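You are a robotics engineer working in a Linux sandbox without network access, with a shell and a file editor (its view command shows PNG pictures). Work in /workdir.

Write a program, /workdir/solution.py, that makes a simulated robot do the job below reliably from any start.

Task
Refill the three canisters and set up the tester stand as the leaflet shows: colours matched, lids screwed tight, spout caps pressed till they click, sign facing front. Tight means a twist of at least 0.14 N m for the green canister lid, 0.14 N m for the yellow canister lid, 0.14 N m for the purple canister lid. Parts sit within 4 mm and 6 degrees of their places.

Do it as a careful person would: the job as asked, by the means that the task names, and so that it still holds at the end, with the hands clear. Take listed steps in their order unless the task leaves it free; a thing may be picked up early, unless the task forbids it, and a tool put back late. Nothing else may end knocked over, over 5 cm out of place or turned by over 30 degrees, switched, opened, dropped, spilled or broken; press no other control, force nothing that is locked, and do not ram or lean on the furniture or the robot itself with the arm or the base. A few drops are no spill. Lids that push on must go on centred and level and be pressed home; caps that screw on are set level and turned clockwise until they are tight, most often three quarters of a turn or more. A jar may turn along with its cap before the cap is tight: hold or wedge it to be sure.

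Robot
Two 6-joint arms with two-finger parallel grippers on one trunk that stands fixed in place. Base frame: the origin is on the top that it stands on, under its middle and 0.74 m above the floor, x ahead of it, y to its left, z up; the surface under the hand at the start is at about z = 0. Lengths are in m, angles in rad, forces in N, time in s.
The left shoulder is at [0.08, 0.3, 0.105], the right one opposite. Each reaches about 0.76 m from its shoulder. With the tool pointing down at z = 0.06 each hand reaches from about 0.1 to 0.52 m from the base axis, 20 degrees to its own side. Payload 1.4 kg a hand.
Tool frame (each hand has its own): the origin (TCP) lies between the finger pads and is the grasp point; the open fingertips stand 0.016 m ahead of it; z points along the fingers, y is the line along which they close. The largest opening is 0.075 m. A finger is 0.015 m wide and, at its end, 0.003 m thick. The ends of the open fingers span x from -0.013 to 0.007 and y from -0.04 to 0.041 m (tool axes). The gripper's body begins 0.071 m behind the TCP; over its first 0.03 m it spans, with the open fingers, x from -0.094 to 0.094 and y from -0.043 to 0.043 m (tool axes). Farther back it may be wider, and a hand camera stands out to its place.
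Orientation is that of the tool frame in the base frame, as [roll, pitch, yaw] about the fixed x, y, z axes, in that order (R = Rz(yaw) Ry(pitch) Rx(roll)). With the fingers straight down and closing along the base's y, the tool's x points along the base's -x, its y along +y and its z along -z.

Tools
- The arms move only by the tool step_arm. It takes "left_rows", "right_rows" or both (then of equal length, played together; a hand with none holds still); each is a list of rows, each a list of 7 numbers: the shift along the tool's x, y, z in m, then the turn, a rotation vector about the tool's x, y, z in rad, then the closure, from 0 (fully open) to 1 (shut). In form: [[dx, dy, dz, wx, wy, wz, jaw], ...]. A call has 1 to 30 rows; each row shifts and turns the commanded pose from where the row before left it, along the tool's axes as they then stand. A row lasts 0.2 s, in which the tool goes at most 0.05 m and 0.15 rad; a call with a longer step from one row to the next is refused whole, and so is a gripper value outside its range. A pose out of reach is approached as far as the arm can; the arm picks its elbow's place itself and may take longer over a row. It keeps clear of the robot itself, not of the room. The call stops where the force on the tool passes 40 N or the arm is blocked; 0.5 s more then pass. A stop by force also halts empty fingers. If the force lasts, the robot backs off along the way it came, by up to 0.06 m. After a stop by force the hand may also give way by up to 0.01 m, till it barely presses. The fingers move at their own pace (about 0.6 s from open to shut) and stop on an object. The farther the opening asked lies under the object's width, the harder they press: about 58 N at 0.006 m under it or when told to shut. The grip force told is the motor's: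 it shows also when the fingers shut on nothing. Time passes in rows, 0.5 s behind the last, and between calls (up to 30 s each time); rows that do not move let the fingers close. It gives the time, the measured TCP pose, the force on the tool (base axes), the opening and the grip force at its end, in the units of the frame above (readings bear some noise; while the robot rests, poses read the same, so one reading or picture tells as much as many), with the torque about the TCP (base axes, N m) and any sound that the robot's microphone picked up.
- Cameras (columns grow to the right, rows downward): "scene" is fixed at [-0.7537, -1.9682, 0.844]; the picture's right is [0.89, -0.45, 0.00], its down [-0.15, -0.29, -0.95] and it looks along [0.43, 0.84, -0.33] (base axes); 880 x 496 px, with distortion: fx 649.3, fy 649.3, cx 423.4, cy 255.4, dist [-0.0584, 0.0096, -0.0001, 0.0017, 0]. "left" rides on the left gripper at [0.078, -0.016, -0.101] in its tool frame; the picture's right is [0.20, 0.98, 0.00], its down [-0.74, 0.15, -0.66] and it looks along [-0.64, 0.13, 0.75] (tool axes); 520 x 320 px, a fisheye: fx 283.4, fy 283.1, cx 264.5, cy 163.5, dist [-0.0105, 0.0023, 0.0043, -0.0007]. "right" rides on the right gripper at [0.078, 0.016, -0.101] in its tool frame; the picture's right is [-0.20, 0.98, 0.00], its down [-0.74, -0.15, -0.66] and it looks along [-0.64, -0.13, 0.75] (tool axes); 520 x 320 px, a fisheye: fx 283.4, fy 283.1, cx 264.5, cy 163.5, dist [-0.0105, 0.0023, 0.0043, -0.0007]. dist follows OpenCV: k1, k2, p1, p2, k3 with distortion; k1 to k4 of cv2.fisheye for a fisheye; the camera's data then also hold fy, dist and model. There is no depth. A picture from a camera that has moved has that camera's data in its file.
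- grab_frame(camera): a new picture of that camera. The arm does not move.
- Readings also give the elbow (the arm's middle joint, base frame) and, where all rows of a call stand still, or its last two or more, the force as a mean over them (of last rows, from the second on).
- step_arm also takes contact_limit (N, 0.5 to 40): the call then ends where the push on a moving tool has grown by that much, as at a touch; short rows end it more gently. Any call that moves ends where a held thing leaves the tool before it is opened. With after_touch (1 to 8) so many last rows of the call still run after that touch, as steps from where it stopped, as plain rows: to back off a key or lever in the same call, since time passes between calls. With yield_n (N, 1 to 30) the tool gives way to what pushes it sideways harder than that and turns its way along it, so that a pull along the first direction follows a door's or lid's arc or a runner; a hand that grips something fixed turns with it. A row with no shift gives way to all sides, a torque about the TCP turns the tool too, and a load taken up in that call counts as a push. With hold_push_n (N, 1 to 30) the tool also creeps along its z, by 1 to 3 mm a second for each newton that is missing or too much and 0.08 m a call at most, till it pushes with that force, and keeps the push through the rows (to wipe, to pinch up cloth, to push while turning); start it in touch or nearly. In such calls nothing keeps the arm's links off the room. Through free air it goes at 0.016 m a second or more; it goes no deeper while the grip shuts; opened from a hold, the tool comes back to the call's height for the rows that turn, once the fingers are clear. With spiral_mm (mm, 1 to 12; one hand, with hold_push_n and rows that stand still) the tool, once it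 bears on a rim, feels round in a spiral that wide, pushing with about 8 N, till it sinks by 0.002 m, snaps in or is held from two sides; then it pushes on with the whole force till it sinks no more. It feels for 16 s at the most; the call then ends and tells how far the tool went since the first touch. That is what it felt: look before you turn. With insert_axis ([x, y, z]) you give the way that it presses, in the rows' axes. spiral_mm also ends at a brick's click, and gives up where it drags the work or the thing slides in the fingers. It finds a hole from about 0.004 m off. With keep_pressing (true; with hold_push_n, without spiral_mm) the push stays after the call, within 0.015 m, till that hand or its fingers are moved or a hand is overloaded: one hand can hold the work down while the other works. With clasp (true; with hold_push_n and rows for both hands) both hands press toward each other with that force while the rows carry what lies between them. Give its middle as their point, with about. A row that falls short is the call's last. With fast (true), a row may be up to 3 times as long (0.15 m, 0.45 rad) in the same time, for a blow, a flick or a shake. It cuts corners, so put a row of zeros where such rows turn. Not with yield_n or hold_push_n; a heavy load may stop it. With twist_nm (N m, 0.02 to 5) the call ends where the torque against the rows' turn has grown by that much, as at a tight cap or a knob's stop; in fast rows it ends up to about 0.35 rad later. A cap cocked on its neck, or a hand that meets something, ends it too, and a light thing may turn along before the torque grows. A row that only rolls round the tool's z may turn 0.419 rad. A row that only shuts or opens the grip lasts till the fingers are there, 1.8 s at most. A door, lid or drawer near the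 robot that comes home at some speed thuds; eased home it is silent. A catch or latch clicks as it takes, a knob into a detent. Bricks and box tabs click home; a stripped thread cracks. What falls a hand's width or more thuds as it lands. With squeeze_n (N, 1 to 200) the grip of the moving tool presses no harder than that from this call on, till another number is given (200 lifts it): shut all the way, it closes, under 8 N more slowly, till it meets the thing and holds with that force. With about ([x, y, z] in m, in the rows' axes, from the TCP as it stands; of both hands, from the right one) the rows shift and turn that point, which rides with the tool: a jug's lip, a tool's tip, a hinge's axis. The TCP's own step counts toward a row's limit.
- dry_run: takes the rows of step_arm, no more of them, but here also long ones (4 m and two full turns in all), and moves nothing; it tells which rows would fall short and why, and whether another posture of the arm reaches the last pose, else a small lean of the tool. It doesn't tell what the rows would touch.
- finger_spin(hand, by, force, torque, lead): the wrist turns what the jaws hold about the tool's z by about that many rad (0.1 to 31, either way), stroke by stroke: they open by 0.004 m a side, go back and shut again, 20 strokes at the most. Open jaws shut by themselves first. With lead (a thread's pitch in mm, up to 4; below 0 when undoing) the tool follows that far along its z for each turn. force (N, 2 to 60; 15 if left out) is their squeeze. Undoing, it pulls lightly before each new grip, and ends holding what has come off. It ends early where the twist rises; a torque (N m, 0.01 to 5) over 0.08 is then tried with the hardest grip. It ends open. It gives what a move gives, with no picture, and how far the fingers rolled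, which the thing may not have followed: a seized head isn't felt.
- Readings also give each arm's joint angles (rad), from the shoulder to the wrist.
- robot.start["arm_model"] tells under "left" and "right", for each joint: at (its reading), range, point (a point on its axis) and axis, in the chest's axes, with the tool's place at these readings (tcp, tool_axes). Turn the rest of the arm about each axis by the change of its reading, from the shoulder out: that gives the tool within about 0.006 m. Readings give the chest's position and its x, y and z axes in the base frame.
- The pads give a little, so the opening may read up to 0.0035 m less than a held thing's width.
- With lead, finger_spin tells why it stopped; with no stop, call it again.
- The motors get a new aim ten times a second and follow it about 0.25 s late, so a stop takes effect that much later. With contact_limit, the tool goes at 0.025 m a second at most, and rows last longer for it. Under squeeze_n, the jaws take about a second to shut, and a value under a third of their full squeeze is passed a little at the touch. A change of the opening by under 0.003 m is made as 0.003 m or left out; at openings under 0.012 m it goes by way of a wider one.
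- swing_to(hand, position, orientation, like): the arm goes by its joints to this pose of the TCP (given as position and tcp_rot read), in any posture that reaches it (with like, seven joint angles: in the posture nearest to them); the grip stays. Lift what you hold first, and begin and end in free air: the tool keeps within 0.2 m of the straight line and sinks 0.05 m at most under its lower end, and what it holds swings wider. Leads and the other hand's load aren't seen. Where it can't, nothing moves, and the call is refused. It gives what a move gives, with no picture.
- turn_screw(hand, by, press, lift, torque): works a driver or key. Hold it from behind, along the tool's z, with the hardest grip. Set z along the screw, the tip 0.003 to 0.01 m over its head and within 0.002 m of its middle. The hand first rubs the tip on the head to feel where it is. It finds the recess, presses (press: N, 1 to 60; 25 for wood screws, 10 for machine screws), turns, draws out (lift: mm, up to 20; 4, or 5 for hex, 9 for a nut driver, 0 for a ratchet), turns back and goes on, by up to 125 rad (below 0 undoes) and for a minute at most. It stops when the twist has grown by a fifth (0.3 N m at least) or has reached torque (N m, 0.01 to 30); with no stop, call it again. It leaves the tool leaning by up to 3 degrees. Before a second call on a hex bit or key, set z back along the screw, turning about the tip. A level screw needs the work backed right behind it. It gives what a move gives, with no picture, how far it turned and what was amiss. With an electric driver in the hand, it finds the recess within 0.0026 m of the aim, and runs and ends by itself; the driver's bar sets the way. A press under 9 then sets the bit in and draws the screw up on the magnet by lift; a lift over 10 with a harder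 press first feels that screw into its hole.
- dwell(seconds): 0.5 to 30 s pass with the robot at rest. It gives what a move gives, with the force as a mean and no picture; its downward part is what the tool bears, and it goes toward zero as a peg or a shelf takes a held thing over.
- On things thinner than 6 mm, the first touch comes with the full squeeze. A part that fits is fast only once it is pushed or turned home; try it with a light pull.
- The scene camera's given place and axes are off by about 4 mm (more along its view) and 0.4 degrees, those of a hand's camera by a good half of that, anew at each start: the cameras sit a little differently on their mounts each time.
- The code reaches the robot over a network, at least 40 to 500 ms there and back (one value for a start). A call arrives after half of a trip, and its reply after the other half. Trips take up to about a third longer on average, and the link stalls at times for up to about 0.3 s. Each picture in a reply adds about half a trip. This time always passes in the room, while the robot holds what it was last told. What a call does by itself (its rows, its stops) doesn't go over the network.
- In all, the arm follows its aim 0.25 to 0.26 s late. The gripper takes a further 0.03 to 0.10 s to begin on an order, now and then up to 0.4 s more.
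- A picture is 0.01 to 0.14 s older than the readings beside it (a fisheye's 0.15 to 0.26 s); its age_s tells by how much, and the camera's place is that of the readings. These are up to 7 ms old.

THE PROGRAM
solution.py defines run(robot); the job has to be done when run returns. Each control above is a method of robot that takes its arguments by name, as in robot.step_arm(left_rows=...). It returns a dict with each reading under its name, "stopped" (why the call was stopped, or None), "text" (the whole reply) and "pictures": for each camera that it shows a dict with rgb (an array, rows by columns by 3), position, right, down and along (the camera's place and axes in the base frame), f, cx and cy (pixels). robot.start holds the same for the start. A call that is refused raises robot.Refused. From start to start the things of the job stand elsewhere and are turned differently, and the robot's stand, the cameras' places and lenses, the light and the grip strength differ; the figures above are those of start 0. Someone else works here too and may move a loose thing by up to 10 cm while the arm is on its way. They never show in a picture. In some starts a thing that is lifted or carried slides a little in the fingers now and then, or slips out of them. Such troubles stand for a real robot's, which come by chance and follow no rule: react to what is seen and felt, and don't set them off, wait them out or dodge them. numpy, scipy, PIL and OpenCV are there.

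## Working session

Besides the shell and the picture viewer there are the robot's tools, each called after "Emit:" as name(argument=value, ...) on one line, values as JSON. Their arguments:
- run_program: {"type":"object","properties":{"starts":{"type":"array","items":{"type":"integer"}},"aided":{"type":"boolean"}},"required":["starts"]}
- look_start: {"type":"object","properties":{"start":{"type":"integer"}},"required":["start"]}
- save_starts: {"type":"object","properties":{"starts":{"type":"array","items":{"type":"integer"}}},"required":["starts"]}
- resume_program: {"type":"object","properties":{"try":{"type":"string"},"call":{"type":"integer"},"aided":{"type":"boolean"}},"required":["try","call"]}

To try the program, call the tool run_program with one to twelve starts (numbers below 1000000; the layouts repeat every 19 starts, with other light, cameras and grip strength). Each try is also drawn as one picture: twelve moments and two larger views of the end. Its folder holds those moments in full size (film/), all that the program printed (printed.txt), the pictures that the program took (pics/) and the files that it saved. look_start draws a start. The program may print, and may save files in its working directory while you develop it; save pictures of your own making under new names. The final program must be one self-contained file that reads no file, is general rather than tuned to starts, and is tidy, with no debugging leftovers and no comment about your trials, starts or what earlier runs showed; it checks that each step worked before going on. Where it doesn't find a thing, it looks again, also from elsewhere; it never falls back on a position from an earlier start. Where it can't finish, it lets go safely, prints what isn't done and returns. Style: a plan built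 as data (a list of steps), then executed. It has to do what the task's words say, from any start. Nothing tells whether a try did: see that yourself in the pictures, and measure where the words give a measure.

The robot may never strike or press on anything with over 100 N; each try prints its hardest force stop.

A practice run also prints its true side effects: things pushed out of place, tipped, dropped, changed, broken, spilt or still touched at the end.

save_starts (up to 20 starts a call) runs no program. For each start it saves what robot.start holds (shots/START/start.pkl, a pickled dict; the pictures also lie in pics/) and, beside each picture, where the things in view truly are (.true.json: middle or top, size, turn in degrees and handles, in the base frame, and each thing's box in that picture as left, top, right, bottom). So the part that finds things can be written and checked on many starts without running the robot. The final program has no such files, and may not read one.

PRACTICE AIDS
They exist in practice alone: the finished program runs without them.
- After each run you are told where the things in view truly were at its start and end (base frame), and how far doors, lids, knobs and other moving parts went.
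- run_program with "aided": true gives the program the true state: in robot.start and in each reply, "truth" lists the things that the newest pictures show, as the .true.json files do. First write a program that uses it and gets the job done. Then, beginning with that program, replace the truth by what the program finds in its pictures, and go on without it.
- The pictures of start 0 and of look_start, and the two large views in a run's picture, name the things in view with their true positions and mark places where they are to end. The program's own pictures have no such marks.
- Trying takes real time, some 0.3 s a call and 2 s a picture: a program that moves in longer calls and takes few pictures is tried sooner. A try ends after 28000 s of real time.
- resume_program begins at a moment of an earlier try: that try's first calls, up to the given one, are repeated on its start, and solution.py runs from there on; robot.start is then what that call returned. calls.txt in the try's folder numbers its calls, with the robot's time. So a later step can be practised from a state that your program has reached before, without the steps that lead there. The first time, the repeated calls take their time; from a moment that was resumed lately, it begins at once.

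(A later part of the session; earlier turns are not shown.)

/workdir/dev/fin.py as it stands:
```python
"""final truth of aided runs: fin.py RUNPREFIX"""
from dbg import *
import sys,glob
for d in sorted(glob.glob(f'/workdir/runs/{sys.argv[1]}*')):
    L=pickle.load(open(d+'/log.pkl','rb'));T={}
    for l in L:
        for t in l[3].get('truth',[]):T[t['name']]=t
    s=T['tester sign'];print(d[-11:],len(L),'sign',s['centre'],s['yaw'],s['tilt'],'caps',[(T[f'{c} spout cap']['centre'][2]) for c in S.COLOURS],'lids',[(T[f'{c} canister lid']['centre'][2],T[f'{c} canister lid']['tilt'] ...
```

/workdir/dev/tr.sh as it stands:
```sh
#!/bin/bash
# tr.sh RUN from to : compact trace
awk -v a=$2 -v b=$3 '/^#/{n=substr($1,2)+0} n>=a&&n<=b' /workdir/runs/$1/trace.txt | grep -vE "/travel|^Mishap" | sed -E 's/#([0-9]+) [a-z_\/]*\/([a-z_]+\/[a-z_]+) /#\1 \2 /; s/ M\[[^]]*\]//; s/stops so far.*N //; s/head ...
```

Emit:
run_program(starts=[67,68,69,70,71,72,73,74,75,76,77,78], aided=true)

```text
start 67: the program ran to its end; ended at 856 s after 519 calls; force stops 0; side effects: none; picture: runs/054_start67/film.png
truly, at the start (base frame, m): green wipes canister middle [0.398, 0.127, 0.05], turned -106.0 degrees; green banded wipes roll middle [0.394, -0.399, 0.051], turned 179.0 degrees; yellow wipes canister middle [0.499, 0.116, 0.05], turned -38.0 degrees; yellow banded wipes roll middle [0.45, -0.071, 0.051], turned -100.0 degrees; purple wipes canister middle [0.453, 0.026, 0.05], turned 2.0 degrees; purple banded wipes roll middle [0.12, -0.473, 0.051], turned -148.0 degrees; tester sign middle [0.18, -0.1, 0.028], turned -93.0 degrees; green canister lid middle [0.153, 0.118, 0.012], turned -120.0 degrees; green spout cap middle [0.227, -0.354, 0.007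], turned -56.0 degrees; yellow canister lid middle [0.36, 0.035, 0.012], turned -108.0 degrees; yellow spout cap middle [0.318, -0.45, 0.007], turned 135.0 degrees; purple canister lid middle [0.298, 0.159, 0.012], turned -68.0 degrees; purple spout cap middle [0.402, -0.555, 0.007], turned -152.0 degrees; tester stand leaflet middle [0.625, -0.153, 0.133], turned -88.0 degrees; slotted block middle [0.18, -0.1, 0.008], turned -93.0 degrees
truly, at the end (base frame, m): green wipes canister middle [0.336, -0.076, 0.056], turned 15.0 degrees; green banded wipes roll middle [0.334, -0.075, 0.061], turned 14.0 degrees; yellow wipes canister middle [0.336, -0.169, 0.056], turned 95.0 degrees; yellow banded wipes roll middle [0.336, -0.168, 0.061], turned 78.0 degrees; purple wipes canister middle [0.335, -0.264, 0.056], turned 138.0 degrees; purple banded wipes roll middle [0.336, -0.264, 0.061], turned 95.0 degrees; tester sign middle [0.269, -0.169, 0.029], turned -90.0 degrees; green canister lid middle [0.336, -0.076, 0.104], turned -134.0 degrees; green spout cap middle [0.336, -0.076, 0.117], turned -73.0 degrees; yellow canister lid middle [0.336, -0.169, 0.104], turned 146.0 degrees; yellow spout cap middle [0.336, -0.169, 0.117], turned -106.0 degrees; purple canister lid middle [0.335, -0.264, 0.104], turned 67.0 degrees; purple spout cap middle [0.335, -0.264, 0.117], turned -51.0 degrees
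ok 519 []

start 68: the program ran to its end; ended at 786 s after 537 calls; force stops 0; side effects: none; picture: runs/054_start68/film.png
truly, at the start (base frame, m): green wipes canister middle [0.386, 0.323, 0.05], turned -83.0 degrees; green banded wipes roll middle [0.156, -0.168, 0.051], turned -38.0 degrees; yellow wipes canister middle [0.483, 0.381, 0.05], turned 178.0 degrees; yellow banded wipes roll middle [0.436, 0.065, 0.051], turned -158.0 degrees; purple wipes canister middle [0.447, 0.195, 0.05], turned -18.0 degrees; purple banded wipes roll middle [0.443, -0.192, 0.051], turned 142.0 degrees; tester sign middle [0.187, 0.106, 0.028], turned -87.0 degrees; green canister lid middle [0.203, 0.41, 0.012], turned 0.0 degrees; green spout cap middle [0.342, -0.201, 0.007], turned -65.0 degrees; yellow canister lid middle [0.273, 0.244, 0.012], turned -78.0 degrees; yellow spout cap middle [0.21, -0.279, 0.007], turned 48.0 degrees; purple canister lid middle [0.292, 0.338, 0.012], turned -72.0 degrees; purple spout cap middle [0.323, -0.333, 0.007], turned -117.0 degrees; black end cap middle [0.315, -0.525, 0.009], turned -98.0 degrees; slotted block middle [0.187, 0.106, 0.008], turned -87.0 degrees; tester stand leaflet middle [0.614, 0.068, 0.133], turned -89.0 degrees
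truly, at the end (base frame, m): green wipes canister middle [0.336, 0.125, 0.056], turned 68.0 degrees; yellow wipes canister middle [0.337, 0.03, 0.056], turned 87.0 degrees; purple wipes canister middle [0.335, -0.065, 0.056], turned 107.0 degrees; tester sign middle [0.271, 0.03, 0.029], turned -90.0 degrees; green canister lid middle [0.336, 0.125, 0.104], turned 107.0 degrees; green spout cap middle [0.336, 0.125, 0.117], turned 161.0 degrees; yellow canister lid middle [0.337, 0.03, 0.104], turned 103.0 degrees; yellow spout cap middle [0.337, 0.03, 0.117], turned 125.0 degrees; purple canister lid middle [0.335, -0.065, 0.104], turned 6.0 degrees; purple spout cap middle [0.335, -0.065, 0.117], turned 34.0 degrees; black end cap middle [0.315, -0.525, 0.009], turned -98.0 degrees
ok 537 []

start 69: the program ran to its end; ended at 743 s after 542 calls; force stops 0; side effects: none; picture: runs/054_start69/film.png
truly, at the start (base frame, m): green wipes canister middle [0.514, 0.208, 0.05], turned -106.0 degrees; green banded wipes roll middle [0.426, -0.232, 0.051], turned -23.0 degrees; yellow wipes canister middle [0.482, 0.325, 0.05], turned -16.0 degrees; yellow banded wipes roll middle [0.504, -0.48, 0.051], turned -25.0 degrees; purple wipes canister middle [0.423, 0.177, 0.05], turned 20.0 degrees; purple banded wipes roll middle [0.09, -0.101, 0.051], turned 166.0 degrees; tester sign middle [0.19, -0.12, 0.028], turned -119.0 degrees; green canister lid middle [0.181, 0.33, 0.012], turned -179.0 degrees; green spout cap middle [0.318, -0.249, 0.007], turned -148.0 degrees; yellow canister lid middle [0.182, 0.134, 0.012], turned -55.0 degrees; yellow spout cap middle [0.183, -0.221, 0.007], turned 90.0 degrees; purple canister lid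 middle [0.321, 0.151, 0.012], turned -129.0 degrees; purple spout cap middle [0.128, -0.498, 0.007], turned -91.0 degrees; tester stand leaflet middle [0.571, -0.131, 0.133], turned -90.0 degrees; slotted block middle [0.19, -0.12, 0.008], turned -119.0 degrees; black end cap middle [0.315, -0.625, 0.009], turned -98.0 degrees
truly, at the end (base frame, m): green wipes canister middle [0.335, 0.025, 0.056], turned 4.0 degrees; yellow wipes canister middle [0.337, -0.071, 0.056], turned 72.0 degrees; purple wipes canister middle [0.335, -0.165, 0.056], turned 111.0 degrees; tester sign middle [0.27, -0.07, 0.029], turned -90.0 degrees; green canister lid middle [0.335, 0.025, 0.104], turned -127.0 degrees; green spout cap middle [0.335, 0.025, 0.117], turned 120.0 degrees; yellow canister lid middle [0.337, -0.071, 0.104], turned 110.0 degrees; yellow spout cap middle [0.337, -0.071, 0.117], turned 57.0 degrees; purple canister lid middle [0.335, -0.165, 0.104], turned 37.0 degrees; purple spout cap middle [0.335, -0.165, 0.117], turned 58.0 degrees; tester stand leaflet middle [0.571, -0.131, 0.133], turned -90.0 degrees; slotted block middle [0.189, -0.119, 0.008], turned -120.0 degrees
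ok 542 []

start 70: the program ran to its end; ended at 729 s after 543 calls; force stops 0; side effects: none; picture: runs/054_start70/film.png
truly, at the start (base frame, m): green wipes canister middle [0.462, 0.223, 0.05], turned -102.0 degrees; green banded wipes roll middle [0.438, -0.188, 0.051], turned 77.0 degrees; yellow wipes canister middle [0.523, 0.312, 0.05], turned -48.0 degrees; yellow banded wipes roll middle [0.444, -0.027, 0.051], turned 95.0 degrees; purple wipes canister middle [0.415, 0.126, 0.05], turned -91.0 degrees; purple banded wipes roll middle [0.163, -0.202, 0.051], turned -144.0 degrees; tester sign middle [0.163, -0.07, 0.028], turned -99.0 degrees; green canister lid middle [0.164, 0.283, 0.012], turned -77.0 degrees; green spout cap middle [0.265, -0.27, 0.007], turned -13.0 degrees; yellow canister lid middle [0.328, 0.153, 0.012], turned -8.0 degrees; yellow spout cap middle [0.395, -0.419, 0.007], turned 69.0 degrees; purple canister lid middle [0.183, 0.12, 0.012], turned -82.0 degrees; purple spout cap middle [0.249, -0.437, 0.007], turned 50.0 degrees; tester stand leaflet middle [0.606, -0.142, 0.133], turned -94.0 degrees; slotted block middle [0.163, -0.07, 0.008], turned -99.0 degrees; black end cap middle [0.315, -0.625, 0.009], turned -98.0 degrees
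truly, at the end (base frame, m): green wipes canister middle [0.336, 0.025, 0.056], turned 118.0 degrees; yellow wipes canister middle [0.336, -0.069, 0.056], turned 47.0 degrees; yellow banded wipes roll middle [0.337, -0.069, 0.061], turned -87.0 degrees; purple wipes canister middle [0.335, -0.165, 0.056], turned 17.0 degrees; tester sign middle [0.269, -0.071, 0.029], turned -90.0 degrees; green canister lid middle [0.336, 0.025, 0.104], turned 149.0 degrees; green spout cap middle [0.336, 0.025, 0.117], turned 46.0 degrees; yellow canister lid middle [0.336, -0.069, 0.104], turned -24.0 degrees; yellow spout cap middle [0.336, -0.069, 0.117], turned 24.0 degrees; purple canister lid middle [0.335, -0.165, 0.104], turned -34.0 degrees; purple spout cap middle [0.335, -0.165, 0.117], turned -160.0 degrees
ok 543 []

start 71: the program ran to its end; ended at 840 s after 573 calls; force stops 0; side effects: none; picture: runs/054_start71/film.png
truly, at the start (base frame, m): green wipes canister middle [0.371, 0.333, 0.05], turned -87.0 degrees; green banded wipes roll middle [0.161, -0.31, 0.051], turned -163.0 degrees; yellow wipes canister middle [0.425, 0.418, 0.05], turned 154.0 degrees; yellow banded wipes roll middle [0.345, -0.289, 0.051], turned 80.0 degrees; purple wipes canister middle [0.42, 0.247, 0.05], turned -3.0 degrees; purple banded wipes roll middle [0.512, -0.256, 0.051], turned 73.0 degrees; tester sign middle [0.195, 0.106, 0.028], turned -91.0 degrees; green canister lid middle [0.246, 0.424, 0.012], turned -58.0 degrees; green spout cap middle [0.213, -0.119, 0.007], turned -92.0 degrees; yellow canister lid middle [0.268, 0.246, 0.012], turned -70.0 degrees; yellow spout cap middle [0.197, -0.238, 0.007], turned -9.0 degrees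; purple canister lid middle [0.285, 0.335, 0.012], turned -90.0 degrees; purple spout cap middle [0.32, -0.38, 0.007], turned -5.0 degrees; tester stand leaflet middle [0.587, 0.115, 0.133], turned -84.0 degrees; black end cap middle [0.315, -0.525, 0.009], turned -98.0 degrees; slotted block middle [0.195, 0.106, 0.008], turned -91.0 degrees
truly, at the end (base frame, m): green wipes canister middle [0.337, 0.124, 0.056], turned -41.0 degrees; yellow wipes canister middle [0.337, 0.031, 0.056], turned -84.0 degrees; purple wipes canister middle [0.335, -0.064, 0.056], turned 134.0 degrees; purple banded wipes roll middle [0.334, -0.064, 0.061], turned -71.0 degrees; tester sign middle [0.27, 0.03, 0.029], turned -90.0 degrees; green canister lid middle [0.337, 0.124, 0.104], turned -26.0 degrees; green spout cap middle [0.337, 0.124, 0.117], turned -62.0 degrees; yellow canister lid middle [0.337, 0.031, 0.104], turned 21.0 degrees; yellow spout cap middle [0.337, 0.031, 0.117], turned 155.0 degrees; purple canister lid middle [0.335, -0.064, 0.104], turned -13.0 degrees; purple spout cap middle [0.335, -0.064, 0.117], turned -50.0 degrees; black end cap middle [0.315, -0.525, 0.009], turned -98.0 degrees
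ok 573 []

start 72: the program ran to its end; ended at 914 s after 652 calls; force stops 0; side effects: none; picture: runs/054_start72/film.png
truly, at the start (base frame, m): green wipes canister middle [0.511, 0.215, 0.05], turned -74.0 degrees; green banded wipes roll middle [0.159, -0.283, 0.051], turned -88.0 degrees; yellow wipes canister middle [0.509, 0.359, 0.05], turned -47.0 degrees; yellow banded wipes roll middle [0.471, -0.383, 0.051], turned -91.0 degrees; purple wipes canister middle [0.37, 0.203, 0.05], turned -25.0 degrees; purple banded wipes roll middle [0.192, -0.151, 0.051], turned 58.0 degrees; tester sign middle [0.171, 0.002, 0.028], turned -86.0 degrees; green canister lid middle [0.328, 0.426, 0.012], turned -64.0 degrees; green spout cap middle [0.241, -0.236, 0.007], turned -57.0 degrees; yellow canister lid middle [0.275, 0.196, 0.012], turned -83.0 degrees; yellow spout cap middle [0.387, -0.2, 0.007], turned 145.0 degrees; purple canister lid middle [0.399, 0.294, 0.012], turned -83.0 degrees; purple spout cap middle [0.374, -0.41, 0.007], turned -95.0 degrees; black end cap middle [0.315, -0.575, 0.009], turned -98.0 degrees; orange label back middle [0.27, -0.675, 0.009], turned -87.0 degrees; blue label back middle [0.355, -0.675, 0.009], turned -86.0 degrees
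truly, at the end (base frame, m): green wipes canister middle [0.336, 0.075, 0.056], turned 113.0 degrees; yellow wipes canister middle [0.335, -0.02, 0.056], turned 75.0 degrees; purple wipes canister middle [0.336, -0.116, 0.056], turned 69.0 degrees; tester sign middle [0.269, -0.02, 0.029], turned -90.0 degrees; green canister lid middle [0.336, 0.075, 0.104], turned 67.0 degrees; green spout cap middle [0.336, 0.075, 0.117], turned 20.0 degrees; yellow canister lid middle [0.335, -0.02, 0.104], turned -36.0 degrees; purple canister lid middle [0.336, -0.116, 0.104], turned -21.0 degrees; purple spout cap middle [0.336, -0.116, 0.117], turned -108.0 degrees; tester stand leaflet middle [0.554, -0.079, 0.133], turned -99.0 degrees
ok 652 ['287:the green lid is hard to turn but not down', '292:the green lid is not where it was', '518:the green cap is not where it was', '523:the green cap is not where it was']

start 73: the program ran to its end; ended at 743 s after 573 calls; force stops 0; side effects: none; picture: runs/054_start73/film.png
truly, at the start (base frame, m): green wipes canister middle [0.475, 0.359, 0.05], turned -87.0 degrees; green banded wipes roll middle [0.165, -0.062, 0.051], turned -18.0 degrees; yellow wipes canister middle [0.41, 0.502, 0.05], turned -30.0 degrees; yellow banded wipes roll middle [0.114, 0.032, 0.051], turned -176.0 degrees; purple wipes canister middle [0.378, 0.325, 0.05], turned -22.0 degrees; purple banded wipes roll middle [0.313, -0.384, 0.051], turned 125.0 degrees; tester sign middle [0.19, 0.068, 0.028], turned -82.0 degrees; green canister lid middle [0.216, 0.469, 0.012], turned -96.0 degrees; green spout cap middle [0.36, -0.124, 0.007], turned -9.0 degrees; yellow canister lid middle [0.292, 0.302, 0.012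], turned -102.0 degrees; yellow spout cap middle [0.235, -0.222, 0.007], turned -5.0 degrees; purple spout cap middle [0.359, -0.184, 0.007], turned -62.0 degrees; black end cap middle [0.315, -0.475, 0.009], turned -98.0 degrees; tester stand leaflet middle [0.571, 0.05, 0.133], turned -95.0 degrees; pink label back middle [0.44, -0.575, 0.009], turned -96.0 degrees; blue label back middle [0.355, -0.575, 0.009], turned -86.0 degrees
truly, at the end (base frame, m): green wipes canister middle [0.336, 0.175, 0.056], turned 33.0 degrees; yellow wipes canister middle [0.336, 0.081, 0.056], turned 27.0 degrees; purple wipes canister middle [0.335, -0.015, 0.056], turned 116.0 degrees; tester sign middle [0.27, 0.08, 0.029], turned -90.0 degrees; green canister lid middle [0.336, 0.175, 0.104], turned -6.0 degrees; green spout cap middle [0.336, 0.175, 0.117], turned 25.0 degrees; yellow canister lid middle [0.336, 0.081, 0.104], turned -89.0 degrees; yellow spout cap middle [0.336, 0.081, 0.117], turned -95.0 degrees; purple canister lid middle [0.335, -0.015, 0.104], turned 164.0 degrees; purple spout cap middle [0.335, -0.015, 0.117], turned -139.0 degrees; black end cap middle [0.315, -0.475, 0.009], turned -98.0 degrees
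ok 573 []

start 74: the program ran to its end; ended at 922 s after 557 calls; force stops 0; side effects: none; picture: runs/054_start74/film.png
truly, at the start (base frame, m): green wipes canister middle [0.51, 0.155, 0.05], turned -99.0 degrees; green banded wipes roll middle [0.086, -0.103, 0.051], turned -112.0 degrees; yellow wipes canister middle [0.389, 0.271, 0.05], turned -18.0 degrees; yellow banded wipes roll middle [0.523, -0.401, 0.051], turned 8.0 degrees; purple wipes canister middle [0.401, 0.157, 0.05], turned -18.0 degrees; purple banded wipes roll middle [0.455, -0.167, 0.051], turned -37.0 degrees; tester sign middle [0.183, -0.009, 0.028], turned -93.0 degrees; green canister lid middle [0.284, 0.321, 0.012], turned -81.0 degrees; green spout cap middle [0.22, -0.21, 0.007], turned -70.0 degrees; yellow canister lid middle [0.302, 0.128, 0.012], turned -83.0 degrees; yellow spout cap middle [0.398, -0.255, 0.007], turned 23.0 degrees; purple canister lid middle [0.276, 0.227, 0.012], turned -145.0 degrees; purple spout cap middle [0.194, -0.405, 0.007], turned -57.0 degrees; tester stand leaflet middle [0.62, -0.109, 0.133], turned -93.0 degrees; black end cap middle [0.315, -0.625, 0.009], turned -98.0 degrees; slotted block middle [0.183, -0.009, 0.008], turned -93.0 degrees
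truly, at the end (base frame, m): green wipes canister middle [0.336, 0.025, 0.056], turned 34.0 degrees; yellow wipes canister middle [0.337, -0.07, 0.056], turned 29.0 degrees; purple wipes canister middle [0.336, -0.166, 0.056], turned 89.0 degrees; tester sign middle [0.27, -0.07, 0.029], turned -90.0 degrees; green canister lid middle [0.336, 0.025, 0.104], turned 84.0 degrees; green spout cap middle [0.336, 0.025, 0.117], turned -57.0 degrees; yellow canister lid middle [0.337, -0.07, 0.104], turned 126.0 degrees; yellow spout cap middle [0.337, -0.07, 0.117], turned -10.0 degrees; purple canister lid middle [0.336, -0.166, 0.104], turned -129.0 degrees; purple spout cap middle [0.336, -0.166, 0.117], turned -16.0 degrees
ok 557 ['61:the yellow canister is not where it was', '348:right arm was stopped at the end of its reach']

start 75: the program ran to its end; ended at 931 s after 549 calls; force stops 0; side effects: none; picture: runs/054_start75/film.png
truly, at the start (base frame, m): green wipes canister middle [0.404, 0.44, 0.05], turned -96.0 degrees; green banded wipes roll middle [0.271, -0.239, 0.051], turned -6.0 degrees; yellow wipes canister middle [0.514, 0.537, 0.05], turned -68.0 degrees; yellow banded wipes roll middle [0.459, -0.138, 0.051], turned -140.0 degrees; purple wipes canister middle [0.388, 0.333, 0.05], turned -25.0 degrees; purple banded wipes roll middle [0.104, -0.08, 0.051], turned 108.0 degrees; tester sign middle [0.214, 0.056, 0.028], turned -98.0 degrees; green canister lid middle [0.243, 0.548, 0.012], turned -99.0 degrees; green spout cap middle [0.148, 0.005, 0.007], turned -54.0 degrees; yellow canister lid middle [0.175, 0.206, 0.012], turned -56.0 degrees; yellow spout cap middle [0.213, -0.129, 0.007], turned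 154.0 degrees; purple canister lid middle [0.288, 0.428, 0.012], turned -13.0 degrees; purple spout cap middle [0.269, -0.31, 0.007], turned -15.0 degrees; tester stand leaflet middle [0.582, 0.242, 0.133], turned -81.0 degrees; black end cap middle [0.315, -0.425, 0.009], turned -98.0 degrees; blue label back middle [0.355, -0.525, 0.009], turned -86.0 degrees
truly, at the end (base frame, m): green wipes canister middle [0.336, 0.224, 0.056], turned -34.0 degrees; yellow wipes canister middle [0.336, 0.131, 0.056], turned -174.0 degrees; purple wipes canister middle [0.336, 0.036, 0.056], turned 112.0 degrees; tester sign middle [0.269, 0.131, 0.029], turned -90.0 degrees; green canister lid middle [0.336, 0.224, 0.104], turned -128.0 degrees; green spout cap middle [0.336, 0.224, 0.117], turned 111.0 degrees; yellow canister lid middle [0.336, 0.131, 0.104], turned 81.0 degrees; yellow spout cap middle [0.336, 0.131, 0.117], turned -176.0 degrees; purple canister lid middle [0.336, 0.036, 0.104], turned 3.0 degrees; purple spout cap middle [0.336, 0.036, 0.117], turned 149.0 degrees; black end cap middle [0.315, -0.425, 0.009], turned -98.0 degrees; tester stand leaflet middle [0.582, 0.242, 0.133], turned -81.0 degrees; blue label back middle [0.355, -0.525, 0.009], turned -86.0 degrees; orange label back middle [0.27, -0.525, 0.009], turned -87.0 degrees
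ok 549 []

start 76: the program ran to its end; ended at 894 s after 542 calls; force stops 0; side effects: none; picture: runs/054_start76/film.png
truly, at the start (base frame, m): green wipes canister middle [0.419, 0.25, 0.05], turned -79.0 degrees; green banded wipes roll middle [0.472, -0.172, 0.051], turned -39.0 degrees; yellow wipes canister middle [0.368, 0.336, 0.05], turned 29.0 degrees; yellow banded wipes roll middle [0.124, -0.173, 0.051], turned 150.0 degrees; purple wipes canister middle [0.427, 0.141, 0.05], turned 10.0 degrees; purple banded wipes roll middle [0.379, -0.338, 0.051], turned -111.0 degrees; tester sign middle [0.187, -0.099, 0.028], turned -91.0 degrees; green canister lid middle [0.167, 0.243, 0.012], turned -91.0 degrees; green spout cap middle [0.225, -0.272, 0.007], turned 65.0 degrees; yellow canister lid middle [0.175, 0.148, 0.012], turned -103.0 degrees; yellow spout cap middle [0.263, -0.422, 0.007], turned -73.0 degrees; purple canister lid middle [0.256, 0.239, 0.012], turned -106.0 degrees; purple spout cap middle [0.23, -0.548, 0.007], turned 95.0 degrees; slotted block middle [0.187, -0.099, 0.008], turned -91.0 degrees; tester stand leaflet middle [0.621, -0.05, 0.133], turned -89.0 degrees; black end cap middle [0.315, -0.625, 0.009], turned -98.0 degrees
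truly, at the end (base frame, m): green wipes canister middle [0.336, 0.026, 0.056], turned 57.0 degrees; yellow wipes canister middle [0.337, -0.071, 0.056], turned 108.0 degrees; purple wipes canister middle [0.336, -0.165, 0.056], turned 101.0 degrees; tester sign middle [0.271, -0.07, 0.029], turned -90.0 degrees; green canister lid middle [0.336, 0.026, 0.104], turned -162.0 degrees; green spout cap middle [0.336, 0.026, 0.117], turned 144.0 degrees; yellow canister lid middle [0.337, -0.071, 0.104], turned 94.0 degrees; yellow spout cap middle [0.337, -0.071, 0.117], turned 92.0 degrees; purple canister lid middle [0.336, -0.165, 0.104], turned -120.0 degrees; purple spout cap middle [0.336, -0.165, 0.117], turned -126.0 degrees
ok 542 ['104:the green roll is not where it was']

start 77: the program ran to its end; ended at 866 s after 596 calls; force stops 0; side effects: none; picture: runs/054_start77/film.png
truly, at the start (base frame, m): green wipes canister middle [0.412, 0.124, 0.05], turned -91.0 degrees; green banded wipes roll middle [0.178, -0.292, 0.051], turned -179.0 degrees; yellow wipes canister middle [0.524, 0.185, 0.05], turned -21.0 degrees; yellow banded wipes roll middle [0.125, -0.513, 0.051], turned 76.0 degrees; purple wipes canister middle [0.451, -0.006, 0.05], turned -18.0 degrees; purple banded wipes roll middle [0.454, -0.195, 0.051], turned 5.0 degrees; tester sign middle [0.194, -0.14, 0.028], turned -61.0 degrees; green canister lid middle [0.289, 0.242, 0.012], turned -122.0 degrees; green spout cap middle [0.298, -0.401, 0.007], turned -70.0 degrees; yellow canister lid middle [0.207, -0.004, 0.012], turned -119.0 degrees; yellow spout cap middle [0.184, -0.44, 0.007], turned -109.0 degrees; purple canister lid middle [0.29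, 0.15, 0.012], turned -88.0 degrees; purple spout cap middle [0.38, -0.505, 0.007], turned -7.0 degrees; slotted block middle [0.194, -0.14, 0.008], turned -61.0 degrees; tester stand leaflet middle [0.625, -0.104, 0.133], turned -91.0 degrees
truly, at the end (base frame, m): green wipes canister middle [0.336, -0.076, 0.056], turned 40.0 degrees; yellow wipes canister middle [0.336, -0.169, 0.056], turned 70.0 degrees; purple wipes canister middle [0.336, -0.264, 0.056], turned 107.0 degrees; tester sign middle [0.269, -0.17, 0.029], turned -90.0 degrees; green canister lid middle [0.336, -0.076, 0.104], turned -131.0 degrees; green spout cap middle [0.336, -0.076, 0.117], turned -9.0 degrees; yellow canister lid middle [0.336, -0.169, 0.104], turned -161.0 degrees; yellow spout cap middle [0.336, -0.169, 0.117], turned -95.0 degrees; purple canister lid middle [0.336, -0.264, 0.104], turned -98.0 degrees; purple spout cap middle [0.336, -0.264, 0.117], turned 83.0 degrees
ok 596 ['146:l; the commanded pose is now the measured one', '201:no clear route for the right arm', '201:no clear route for the right arm', '201:no clear route for the right arm', '201:no clear route for the right arm', '201:no clear route for the right arm']

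start 78: the program ran to its end; ended at 831 s after 586 calls; force stops 0; side effects: none; picture: runs/054_start78/film.png
truly, at the start (base frame, m): green wipes canister middle [0.405, 0.139, 0.05], turned -92.0 degrees; green banded wipes roll middle [0.181, -0.502, 0.051], turned -131.0 degrees; yellow wipes canister middle [0.497, 0.226, 0.05], turned -33.0 degrees; yellow banded wipes roll middle [0.252, -0.671, 0.051], turned 139.0 degrees; purple wipes canister middle [0.395, 0.044, 0.05], turned -1.0 degrees; purple banded wipes roll middle [0.172, -0.31, 0.051], turned 149.0 degrees; tester sign middle [0.172, -0.197, 0.028], turned -117.0 degrees; green canister lid middle [0.245, 0.254, 0.012], turned -91.0 degrees; green spout cap middle [0.334, -0.385, 0.007], turned -86.0 degrees; yellow canister lid middle [0.145, 0.015, 0.012], turned -110.0 degrees; yellow spout cap middle [0.321, -0.471, 0.007], turned -27.0 degrees; purple canister lid middle [0.3, 0.144, 0.012], turned -124.0 degrees; purple spout cap middle [0.322, -0.584, 0.007], turned -76.0 degrees; tester stand leaflet middle [0.573, -0.142, 0.133], turned -96.0 degrees; slotted block middle [0.172, -0.197, 0.008], turned -117.0 degrees
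truly, at the end (base frame, m): green wipes canister middle [0.336, -0.075, 0.056], turned 29.0 degrees; yellow wipes canister middle [0.335, -0.17, 0.056], turned 57.0 degrees; purple wipes canister middle [0.336, -0.266, 0.056], turned 107.0 degrees; tester sign middle [0.269, -0.171, 0.029], turned -90.0 degrees; green canister lid middle [0.336, -0.075, 0.104], turned -14.0 degrees; green spout cap middle [0.336, -0.075, 0.117], turned -132.0 degrees; yellow canister lid middle [0.335, -0.17, 0.104], turned -97.0 degrees; yellow spout cap middle [0.335, -0.17, 0.117], turned -14.0 degrees; purple canister lid middle [0.336, -0.266, 0.104], turned 15.0 degrees; purple spout cap middle [0.336, -0.266, 0.117], turned -32.0 degrees; slotted block middle [0.171, -0.196, 0.008], turned -117.0 degrees; tester stand leaflet middle [0.573, -0.142, 0.133], turned -96.0 degrees
ok 586 []
```

```bash
cd /workdir/dev && python fin.py 054; for d in ../runs/054*; do echo -n "$(grep -c 'slot_in/move' $d/trace.txt) "; done; echo
```

```text
054_start67 519 sign [0.269, -0.169, 0.029] -90.0 2 caps [0.117, 0.117, 0.117] lids [(0.104, 0), (0.104, 0), (0.104, 0)] rolls [0.061, 0.061, 0.061]
054_start68 537 sign [0.271, 0.03, 0.029] -90.0 2 caps [0.117, 0.117, 0.117] lids [(0.104, 0), (0.104, 0), (0.104, 0)] rolls [0.061, 0.061, 0.061]
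054_start69 542 sign [0.27, -0.07, 0.029] -90.0 1 caps [0.117, 0.117, 0.117] lids [(0.104, 0), (0.104, 0), (0.104, 0)] rolls [0.061, 0.061, 0.061]
054_start70 543 sign [0.269, -0.071, 0.029] -90.0 2 caps [0.117, 0.117, 0.117] lids [(0.104, 0), (0.104, 0), (0.104, 0)] rolls [0.061, 0.061, 0.061]
054_start71 573 sign [0.27, 0.03, 0.029] -90.0 0 caps [0.117, 0.117, 0.117] lids [(0.104, 0), (0.104, 0), (0.104, 0)] rolls [0.061, 0.061, 0.061]
054_start72 652 sign [0.269, -0.02, 0.029] -90.0 2 caps [0.117, 0.117, 0.117] lids [(0.104, 0), (0.104, 0), (0.104, 0)] rolls [0.061, 0.061, 0.061]
054_start73 573 sign [0.27, 0.08, 0.029] -90.0 1 caps [0.117, 0.117, 0.117] lids [(0.104, 0), (0.104, 0), (0.104, 0)] rolls [0.061, 0.061, 0.061]
054_start74 557 sign [0.27, -0.07, 0.029] -90.0 0 caps [0.117, 0.117, 0.117] lids [(0.104, 0), (0.104, 0), (0.104, 0)] rolls [0.061, 0.061, 0.061]
054_start75 549 sign [0.269, 0.131, 0.029] -90.0 2 caps [0.117, 0.117, 0.117] lids [(0.104, 0), (0.104, 0), (0.104, 0)] rolls [0.061, 0.061, 0.061]
054_start76 542 sign [0.271, -0.07, 0.029] -90.0 2 caps [0.117, 0.117, 0.117] lids [(0.104, 0), (0.104, 0), (0.104, 0)] rolls [0.061, 0.061, 0.061]
054_start77 596 sign [0.269, -0.17, 0.029] -90.0 2 caps [0.117, 0.117, 0.117] lids [(0.104, 0), (0.104, 0), (0.104, 0)] rolls [0.061, 0.061, 0.061]
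054_start78 586 sign [0.269, -0.171, 0.029] -90.0 2 caps [0.117, 0.117, 0.117] lids [(0.104, 0), (0.104, 0), (0.104, 0)] rolls [0.061, 0.061, 0.061]
1 1 1 1 1 1 1 1 1 1 1 1 
```

```bash
cd /workdir/dev && ./tr.sh 054_start72 228 330 190
```

```text
#228 screw/press 4 l p[327.4 75.8 115. ] F[-2. -1. 9.] g60.5/56.7 
#229 screw/press 4 l p[328.  76. 115.7] F[ 0. -2. 10.] g60.5/57.4 
#230 screw/press 1 l p[328.3 75.8 116.9] F[ 1. -3. 4.] g60.5/56.1 
#231 screw/set_gap 1 l p[329.3 75.3 116.9] F[1. 0. 2.] g74.5/0.1 
#232 look l d1.3/0.22 [ sta ylid ycan pcan ycap pcap rsig] seat[1.7 3.4 2.3] tilt[10.5 18.8] true[0.329, 0.073, 0.112] tilt21
#233 screw/press 30 l p[328.8 71.6 117.1] F[ 2. -1. 1.] g74.5/0.2 
#234 screw/press 1 l p[330.2 72. 117. ] F[ 0. -1. 0.] g74.5/0.1 
#235 look l d0.7/0.12 [ sta ylid plid rsig] seat[1.7 3.4 2.3] tilt[10.5 18.8] true[0.331, 0.074, 0.111] tilt19
#236 grip/set_gap 1 {'squeeze_n': 58} l p[329.  72.6 115.6] F[-0. 1. 1.] g60.2/56.8 
#237 screw/press 2 l p[329.3 78.2 101.6] F[-3. -0. 26.] g60.2/56.8 
#238 screw/press 3 l p[330.5 78.4 99.9] F[-1. -2. 26.] g60.2/56.7 
#239 screw/press 4 l p[332.2 75.7 99.9] F[-2. -1. 25.] g60.2/56.3 
#240 screw/press 4 l p[332.4 73.7 99.8] F[-2. -0. 23.] g60.2/56.5 
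#241 screw/press 4 l p[331.4 70.8 100.3] F[-0. -0. 23.] g60.2/56.7 
#242 screw/press 4 l p[330.  70.7 99.2] F[-1. -0. 24.] g60.2/56.5 
#243 screw/press 4 l p[327.7 70.9 98.7] F[-1. 0. 26.] g60.2/56.4 
#244 screw/press 4 l p[326.5 73.6 97.5] F[ 0. 1. 24.] g59.8/55.7 
#245 screw/press 4 l p[326.1 74.9 97.4] F[ 2. -1. 26.] g59.8/56.3 
#246 screw/press 2 l p[328.  74.2 106.4] F[-2. 1. 1.] g59.8/55.3 
#247 screw/set_gap 1 l p[330.5 76.2 109.2] F[ 1. 0. -1.] g75.1/0.1 
#248 look l d0.6/0.24 [ sta ylid ycan pcan ycap pcap rsig] seat[1.7 3.4 2.3] tilt[10.5 18.8] true[0.337, 0.076, 0.106] tilt0
#249 screw/press 30 l p[329.  71.9 112. ] F[-1. -0. -1.] g75.1/0.1 
#250 screw/press 1 l p[330.3 72.1 112. ] F[ 2. -2. 0.] g75.1/0.1 
#251 look l d0.8/0.22 [ sta ylid plid rsig] seat[1.7 3.4 2.3] tilt[10.5 18.8] true[0.337, 0.076, 0.106] tilt0
#252 steer/move 1 l p[327.1 74. 114.2] F[-1. 0. -2.] g75.1/0.0 
#253 steer/move 1 l p[327.  73.3 116.6] F[-2. 1. -1.] g75.1/0.2 
#254 grip/set_gap 1 {'squeeze_n': 58} l p[328.2 73.4 117.6] F[1. 0. 1.] g59.8/56.8 
#255 screw/press 2 l p[327.2 74.3 107.9] F[-0. 0. 30.] g59.8/56.2 
#256 screw/press 3 l p[327.5 74.5 107.8] F[ 0. -2. 32.] g59.8/56.2 
#257 screw/press 4 l p[327.1 74.5 107.2] F[-2. -0. 30.] g59.8/56.2 
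#258 screw/press 4 l p[326.7 75.3 107. ] F[-2. -0. 28.] g59.8/57.1 
#259 screw/press 4 l p[327.2 75.4 106.7] F[-1. -1. 29.] g59.8/57.0 
#260 screw/press 4 l p[327.5 75.3 106.6] F[ 0. -1. 32.] g59.8/56.3 
#261 screw/press 4 l p[327.9 75.8 105.9] F[-1. -1. 30.] g59.8/56.0 
#262 screw/press 4 l p[328.1 75.4 105.9] F[-1. 0. 30.] g59.8/56.2 
#263 screw/press 4 l p[328.5 75. 105.3] F[-2. 2. 28.] g59.8/56.8 
#264 screw/press 2 l p[330.1 75.3 113.9] F[-3. 1. -1.] g59.8/56.2 
#265 screw/set_gap 1 l p[330.4 75.4 113.9] F[0. 0. 0.] g74.8/0.1 
#266 look l d1.0/0.25 [ sta ylid ycan pcan ycap pcap rsig] seat[1.6 3.4 2.3] tilt[10.5 18.9] true[0.336, 0.076, 0.104] tilt0
#267 screw/press 30 l p[329.7 72.5 113.7] F[ 2. -1. 0.] g74.8/0.1 
#268 screw/press 1 l p[330.2 73.2 113.8] F[ 2. -2. 1.] g74.8/0.0 
#269 look l d0.3/0.13 [ sta ylid plid rsig] seat[1.6 3.4 2.3] tilt[10.5 18.9] true[0.336, 0.076, 0.104] tilt0
#270 steer/move 1 l p[326.7 74. 114.1] F[-2. 2. -2.] g74.8/0.1 
#271 steer/move 1 l p[329.4 72.8 116.6] F[ 0. -1. -1.] g74.8/0.0 
#272 grip/set_gap 1 {'squeeze_n': 58} l p[329.1 73.1 116.6] F[-1. 0. 0.] g60.2/56.8 
#273 screw/press 2 l p[328.5 74.4 107.5] F[-1. 1. 29.] g60.2/56.9 
#274 screw/press 3 l p[327.9 74.1 107.5] F[-1. 0. 30.] g60.2/56.8 
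#275 screw/press 4 l p[327.3 74.1 107.7] F[-0. -1. 30.] g60.2/57.4 
#276 screw/press 4 l p[327.5 73.3 107.5] F[ 0. -2. 31.] g60.2/57.0 
#277 screw/press 4 l p[328.1 73.8 107.9] F[ 0. -3. 31.] g60.2/56.7 
#278 screw/press 4 l p[327.1 74. 107.2] F[-1. -2. 30.] g60.2/57.3 
#279 screw/press 4 l p[326.8 73.7 107.7] F[-2. -2. 32.] g60.2/56.6 
#280 screw/press 4 l p[326.1 73.5 107.6] F[-2. -2. 32.] g60.2/57.0 
#281 screw/press 4 l p[325.9 74.3 107.3] F[-1. -1. 30.] g60.2/57.0 
#282 screw/press 2 l p[328.3 74.3 116. ] F[-1. 0. 4.] g60.2/57.1 
#283 screw/set_gap 1 l p[329.9 75.2 116.8] F[-0. -0. -0.] g75.1/0.0 
#284 look l d0.8/0.19 [ sta ylid ycan pcan ycap pcap rsig] seat[1.6 3.4 2.3] tilt[10.5 18.9] true[0.335, 0.076, 0.104] tilt0
#285 screw/press 25 l p[327.8 71.2 114.8] F[-0. 0. 0.] g75.1/0.1 
#286 rise/move 2 l p[324.8 74.5 162. ] F[-4. 2. -2.] g75.1/0.0 
#287 look l d0.4/0.08 [ sta ylid plid ycan] seat[1.6 3.4 2.3] tilt[10.5 18.9] true[0.335, 0.076, 0.104] tilt0
!! TROUBLE the green lid is hard to turn but not down
#288 attempt/recover dwell {'seconds': 0.5} l p[324.3 74.3 162.5] F[-3. 2. -2.] g75.1/0.2 
#288 attempt/recover dwell {'seconds': 0.5} r p[ 316.2 -325.6 388. ] F[ 0. -0. -0.] g58.1/0.0 
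#289 attempt/recover 1 l p[324.4 74. 162.3] F[ 2. -2. 3.] g75.1/0.2 
#290 rise/move 2 l p[323.1 74.7 212. ] F[-3. 1. -2.] g75.1/0.1 
#292 look l d0.9/0.20 [ sta ylid plid ycan] seat[1.6 3.4 2.3] tilt[10.5 18.9] true[0.335, 0.076, 0.104] tilt0
!! TROUBLE the green lid is not where it was
#293 attempt/recover dwell {'seconds': 0.5} l p[328.9 74.2 165.6] F[-2. 1. -0.] g75.1/0.0 
#293 attempt/recover dwell {'seconds': 0.5} r p[ 316.2 -325.6 388. ] F[ 1. 0. -0.] g58.1/0.0 
#294 attempt/recover 1 l p[328.8 74.3 164.3] F[ 2. -2. 2.] g75.1/0.1 
#295 rise/move 2 l p[328.5 74.5 213.9] F[ 1. -2. 1.] g75.1/0.0 
   REFIT green lid True
#297 look l d1.7/0.40 [ sta ylid plid ycan gcap rsig glid] seat[-2.1 1.8 -4.5] tilt[ 0.4 -0.2] true[0.335, 0.076, 0.104] tilt0
#299 look l d3.3/0.63 [ sta glid ylid plid rsig] seat[-0.5 1.1 -5.7] tilt[-0.  0.1] true[0.335, 0.076, 0.104] tilt0
#300 approach/move 2 l p[329.3 71.3 118.5] F[-1. -1. 2.] g75.1/0.0 
#301 steer/move 1 l p[327.5 72.6 106.4] F[ 0. -1. 2.] g75.1/0.0 
#302 steer/move 1 l p[327.7 72.9 107.5] F[0. 0. 1.] g75.1/0.1 
#303 look l d0.6/0.08 [ sta glid plid rsig] seat[-0.4 1.1 -5.7] tilt[-0.1 0.1] true[0.335, 0.076, 0.104] tilt0
#304 steer/move 1 l p[326.2 72.8 106.2] F[-1. 1. -1.] g75.1/0.1 
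#305 steer/move 1 l p[327.9 72.1 110.1] F[-2. 1. -2.] g75.1/0.0 
#306 screw/press 1 l p[328.2 71.5 109. ] F[ 2. -1. 1.] g75.1/0.1 
#307 look l d0.8/0.13 [ sta glid plid rsig] seat[-0.4 1.1 -5.8] tilt[-0.  0.1] true[0.335, 0.076, 0.104] tilt0
#308 grip/set_gap 1 {'squeeze_n': 58} l p[328.7 72. 108.5] F[-0. 1. -0.] g59.8/57.0 
#309 screw/press 1 l p[329.  73.5 106.9] F[-0. -1. 9.] g59.8/57.5 
#310 screw/press 3 l p[328.2 72.5 106.8] F[-3. 1. 7.] g59.8/57.1 
#311 screw/press 4 l p[327.8 73.2 108. ] F[-2. -0. 8.] g59.8/57.3 
#312 screw/press 4 l p[327.4 72.6 107.6] F[-2. 1. 9.] g59.8/56.7 
#313 screw/press 4 l p[327.5 72.6 108.1] F[-3. 2. 8.] g59.8/57.2 
#314 screw/press 4 l p[327.1 72.9 108.7] F[-0. -1. 10.] g59.8/57.1 
#315 screw/press 4 l p[327.9 73.2 108.4] F[ 0. -2. 11.] g59.8/56.8 
#316 screw/press 4 l p[328.  73.2 107.9] F[ 0. -1. 10.] g59.8/57.0 
#317 screw/press 4 l p[327.5 73.7 107.6] F[ 2. -2. 11.] g59.8/56.7 
#318 screw/press 1 l p[328.7 74.1 108.6] F[-0. -0. 2.] g59.8/56.8 
#319 screw/set_gap 1 l p[328.8 73.4 108.7] F[ 1. -1. 1.] g74.8/0.0 
#320 look l d1.0/0.30 [ sta glid ylid ycan pcan ycap pcap rsig] seat[-0.4 0.5 -5.7] tilt[-0.5 -0. ] true[0.335, 0.075, 0.104] tilt0
#321 screw/press 30 l p[327.1 71. 104.3] F[ 2. -2. 2.] g74.8/0.1 
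#322 screw/press 1 l p[328.1 71.2 104.5] F[ 2. -2. 0.] g74.8/0.1 
#323 look l d1.2/0.34 [ sta glid plid rsig] seat[-0.3 0.4 -5.7] tilt[-0.4 0.1] true[0.335, 0.075, 0.104] tilt0
#324 steer/move 1 l p[327.8 72. 107.9] F[ 4. -2. 1.] g74.8/0.1 
#325 grip/set_gap 1 {'squeeze_n': 58} l p[328.1 71.9 108.8] F[ 0. 0. -0.] g60.2/56.3 
#326 screw/press 3 l p[326.1 75.5 99.6] F[-1. -1. 28.] g60.2/57.2 
#327 screw/press 3 l p[327.4 73.8 99.1] F[-1. -0. 29.] g60.2/57.0 
#328 screw/press 4 l p[327.  74.2 100. ] F[-3. -1. 30.] g60.2/56.8 
#329 screw/press 4 l p[327.  73.7 99.9] F[-3. 1. 29.] g60.2/57.1 
#330 screw/press 4 l p[327.2 74.1 100.7] F[-4. 0. 30.] g60.2/57.0 
```

```bash
cd /workdir/dev && ./tr.sh 054_start77 138 152 330; echo ...; ./tr.sh 054_start77 194 222 200 | uniq -c | cut -c5-; grep -n "#14[4-6] " ../runs/054_start77/trace.txt | cut -c1-420
```

```text
#139 look r d1.3/0.37 [prol] true[0.454, -0.195, 0.051] tilt0
#140 approach/move 2 r p[ 459.7 -193.6  86.8] F[1. 1. 2.] g72.2/0.0 
#141 steer/move 1 r p[ 455.2 -196.1  77. ] F[-0. 1. 1.] g72.2/0.0 
#142 steer/move 1 r p[ 455.1 -195.3  77.5] F[-2. 0. -1.] g72.2/0.0 
#143 look r d0.3/0.07 [ycan prol] true[0.454, -0.195, 0.051] tilt0
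#144 steer/move 1 r p[ 456.2 -195.8  79.2] F[-3. -1. -1.] g72.2/0.1 
#145 grip/set_gap 1 {'squeeze_n': 14} r p[ 456.6 -195.6  79.4] F[-0. 2. -0.] g42.9/17.3 
#146 rise/move 2 r p[ 457.8 -194.3 136.5] F[-0. 0. -0.] g23.4/0.0 stopped in row 2 (right hand): the held thing left the tool; the commanded pose is now the measured one
!! TROUBLE the right arm was stopped in row 2 (right hand): the held thing left the tool; the commanded pose is now the measured one
#147 attempt/recover dwell {'seconds': 0.5} l p[323.4 328.5 409.1] F[0. 0. 0.] g66.8/0.1 
#147 attempt/recover dwell {'seconds': 0.5} r p[ 458. -195.2 136.5] F[-0. 0. -0.] g2.9/0.1 
#148 recover/set_gap 1 r p[ 457.8 -194.4 136.5] F[1. 0. 0.] g75.0/0.0 
#149 attempt/recover 1 r p[ 457.8 -194.4 136.5] F[ 0. -0. -1.] g75.0/0.0 
#150 rise/move 2 r p[ 455.6 -194.6 196.5] F[-5. -1. -4.] g75.0/0.1 
#152 look r d1.0/0.44 [ sta glid plid gcan ycan pcan pcap prol] true[0.451, -0.196, 0.051] tilt0
...
  1 #194 look r d0.4/0.21 [ sta glid ylid plid gcap rsig] true[0.101, 0.089, 0.012] tilt0
  1 #195 approach/move 2 r p[104.2 91.7 22.4] F[ 2. -1. 2.] g74.9/0.1 
  1 #196 steer/move 1 r p[104.4 90.1 18.8] F[0. 1. 3.] g74.8/0.1 
  1 #197 steer/move 1 r p[106.5 91.1 18.7] F[-0. 3. 5.] g74.8/0.1 
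  1 #198 look r d0.7/0.19 [glid] true[0.101, 0.089, 0.012] tilt0
  1 #199 grip/set_gap 1 {'squeeze_n': 20} r p[106.1 90.4 17.7] F[0. 3. 4.] g61.1/18.0 
  1 #200 rise/move 2 r p[105.7 86.  50.3] F[ 0. -0. -2.] g61.1/16.6 
  1 #201 look r d0.5/0.20 [ sta glid gcap rsig] held[-2.9 -0.2 7.5] true[0.101, 0.085, 0.043] tilt1
 10 !! TROUBLE no clear route for the right arm
  1 #203 look r d0.3/0.16 [glid plid] held[-3. -0.2 7.6] true[0.118, 0.157, 0.039] tilt1
  1 #204 steer/move 1 r p[128. 159.2 41.7] F[-3. -7. -0.] g61.1/17.5 
  1 #205 steer/move 1 r p[127.6 160.3 40.7] F[-3. -7. -2.] g61.1/16.9 
  1 #206 look r d0.8/0.11 [glid plid] held[-3. -0.2 7.6] true[0.123, 0.158, 0.034] tilt1
  1 #207 steer/move 1 r p[128.4 163.3 40.8] F[2. 2. 1.] g61.1/17.3 
  1 #208 steer/move 1 r p[128.4 161.4 37.7] F[1. 2. 0.] g61.1/16.6 
  1 #209 insert/move 1 {'contact_limit': 10} r p[126.5 158.6 19.2] F[1. 4. 6.] g61.1/17.2 
  1 #210 look r d0.0/0.00 [glid] held[-3. -0.2 7.6] true[0.123, 0.156, 0.012] tilt0
  1 #211 let_go/set_gap 1 r p[125.6 154.8 20.3] F[0. 0. 0.] g74.9/0.0 
  1 #212 rise/move 2 r p[127.1 158.9 56.6] F[-1. -3. -1.] g75.0/0.1 
  1 #213 look r d0.3/0.05 [glid plid] true[0.123, 0.156, 0.012] tilt0
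  1 #215 look r d1.4/0.37 [glid ylid plid] true[0.123, 0.156, 0.012] tilt0
  1 #216 approach/move 2 r p[129. 155.6 25.9] F[2. 6. 2.] g74.9/0.0 
  1 #217 steer/move 1 r p[131.1 155.  21. ] F[2. 4. 2.] g74.9/0.0 
  1 #218 steer/move 1 r p[130.8 154.6 19.5] F[1. 2. 1.] g74.9/0.0 
  1 #219 look r d1.0/0.23 [glid plid] true[0.123, 0.156, 0.012] tilt0
  1 #220 steer/move 1 r p[131.9 155.1 20.4] F[1. 1. 2.] g74.9/0.0 right hand out of reach, approached as far as the arm can: row 1 (row 1: the arm would meet the robot's body; short by 0.004 m and 0.017 r
  1 !! TROUBLE the right arm was stopped at the end of its reach
  1 #221 attempt/recover dwell {'seconds': 0.5} l p[321.2 326.5 404.7] F[-1. -2. -1.] g74.8/0.0 
  1 #221 attempt/recover dwell {'seconds': 0.5} r p[131.9 155.1 20.4] F[1. 3. 2.] g74.9/0.0 
  1 #222 attempt/recover 1 r p[131.9 155.1 20.4] F[1. 3. 0.] g74.9/0.1 
152:#144 ke/approach/steer/move 1 r p[ 456.2 -195.8  79.2] F[-3. -1. -1.] M[0.01, -0.05, 0.01] g72.2/0.1 
153:#145 lace/take/grip/set_gap 1 {'squeeze_n': 14} r p[ 456.6 -195.6  79.4] F[-0. 2. -0.] M[0.01, -0.03, -0.02] g42.9/17.3 
154:#146 t/place/take/rise/move 2 r p[ 457.8 -194.3 136.5] F[-0. 0. -0.] M[0.03, 0.02, 0.02] g23.4/0.0 stopped in row 2 (right hand): the held thing left the tool; the commanded pose is now the measured one
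```

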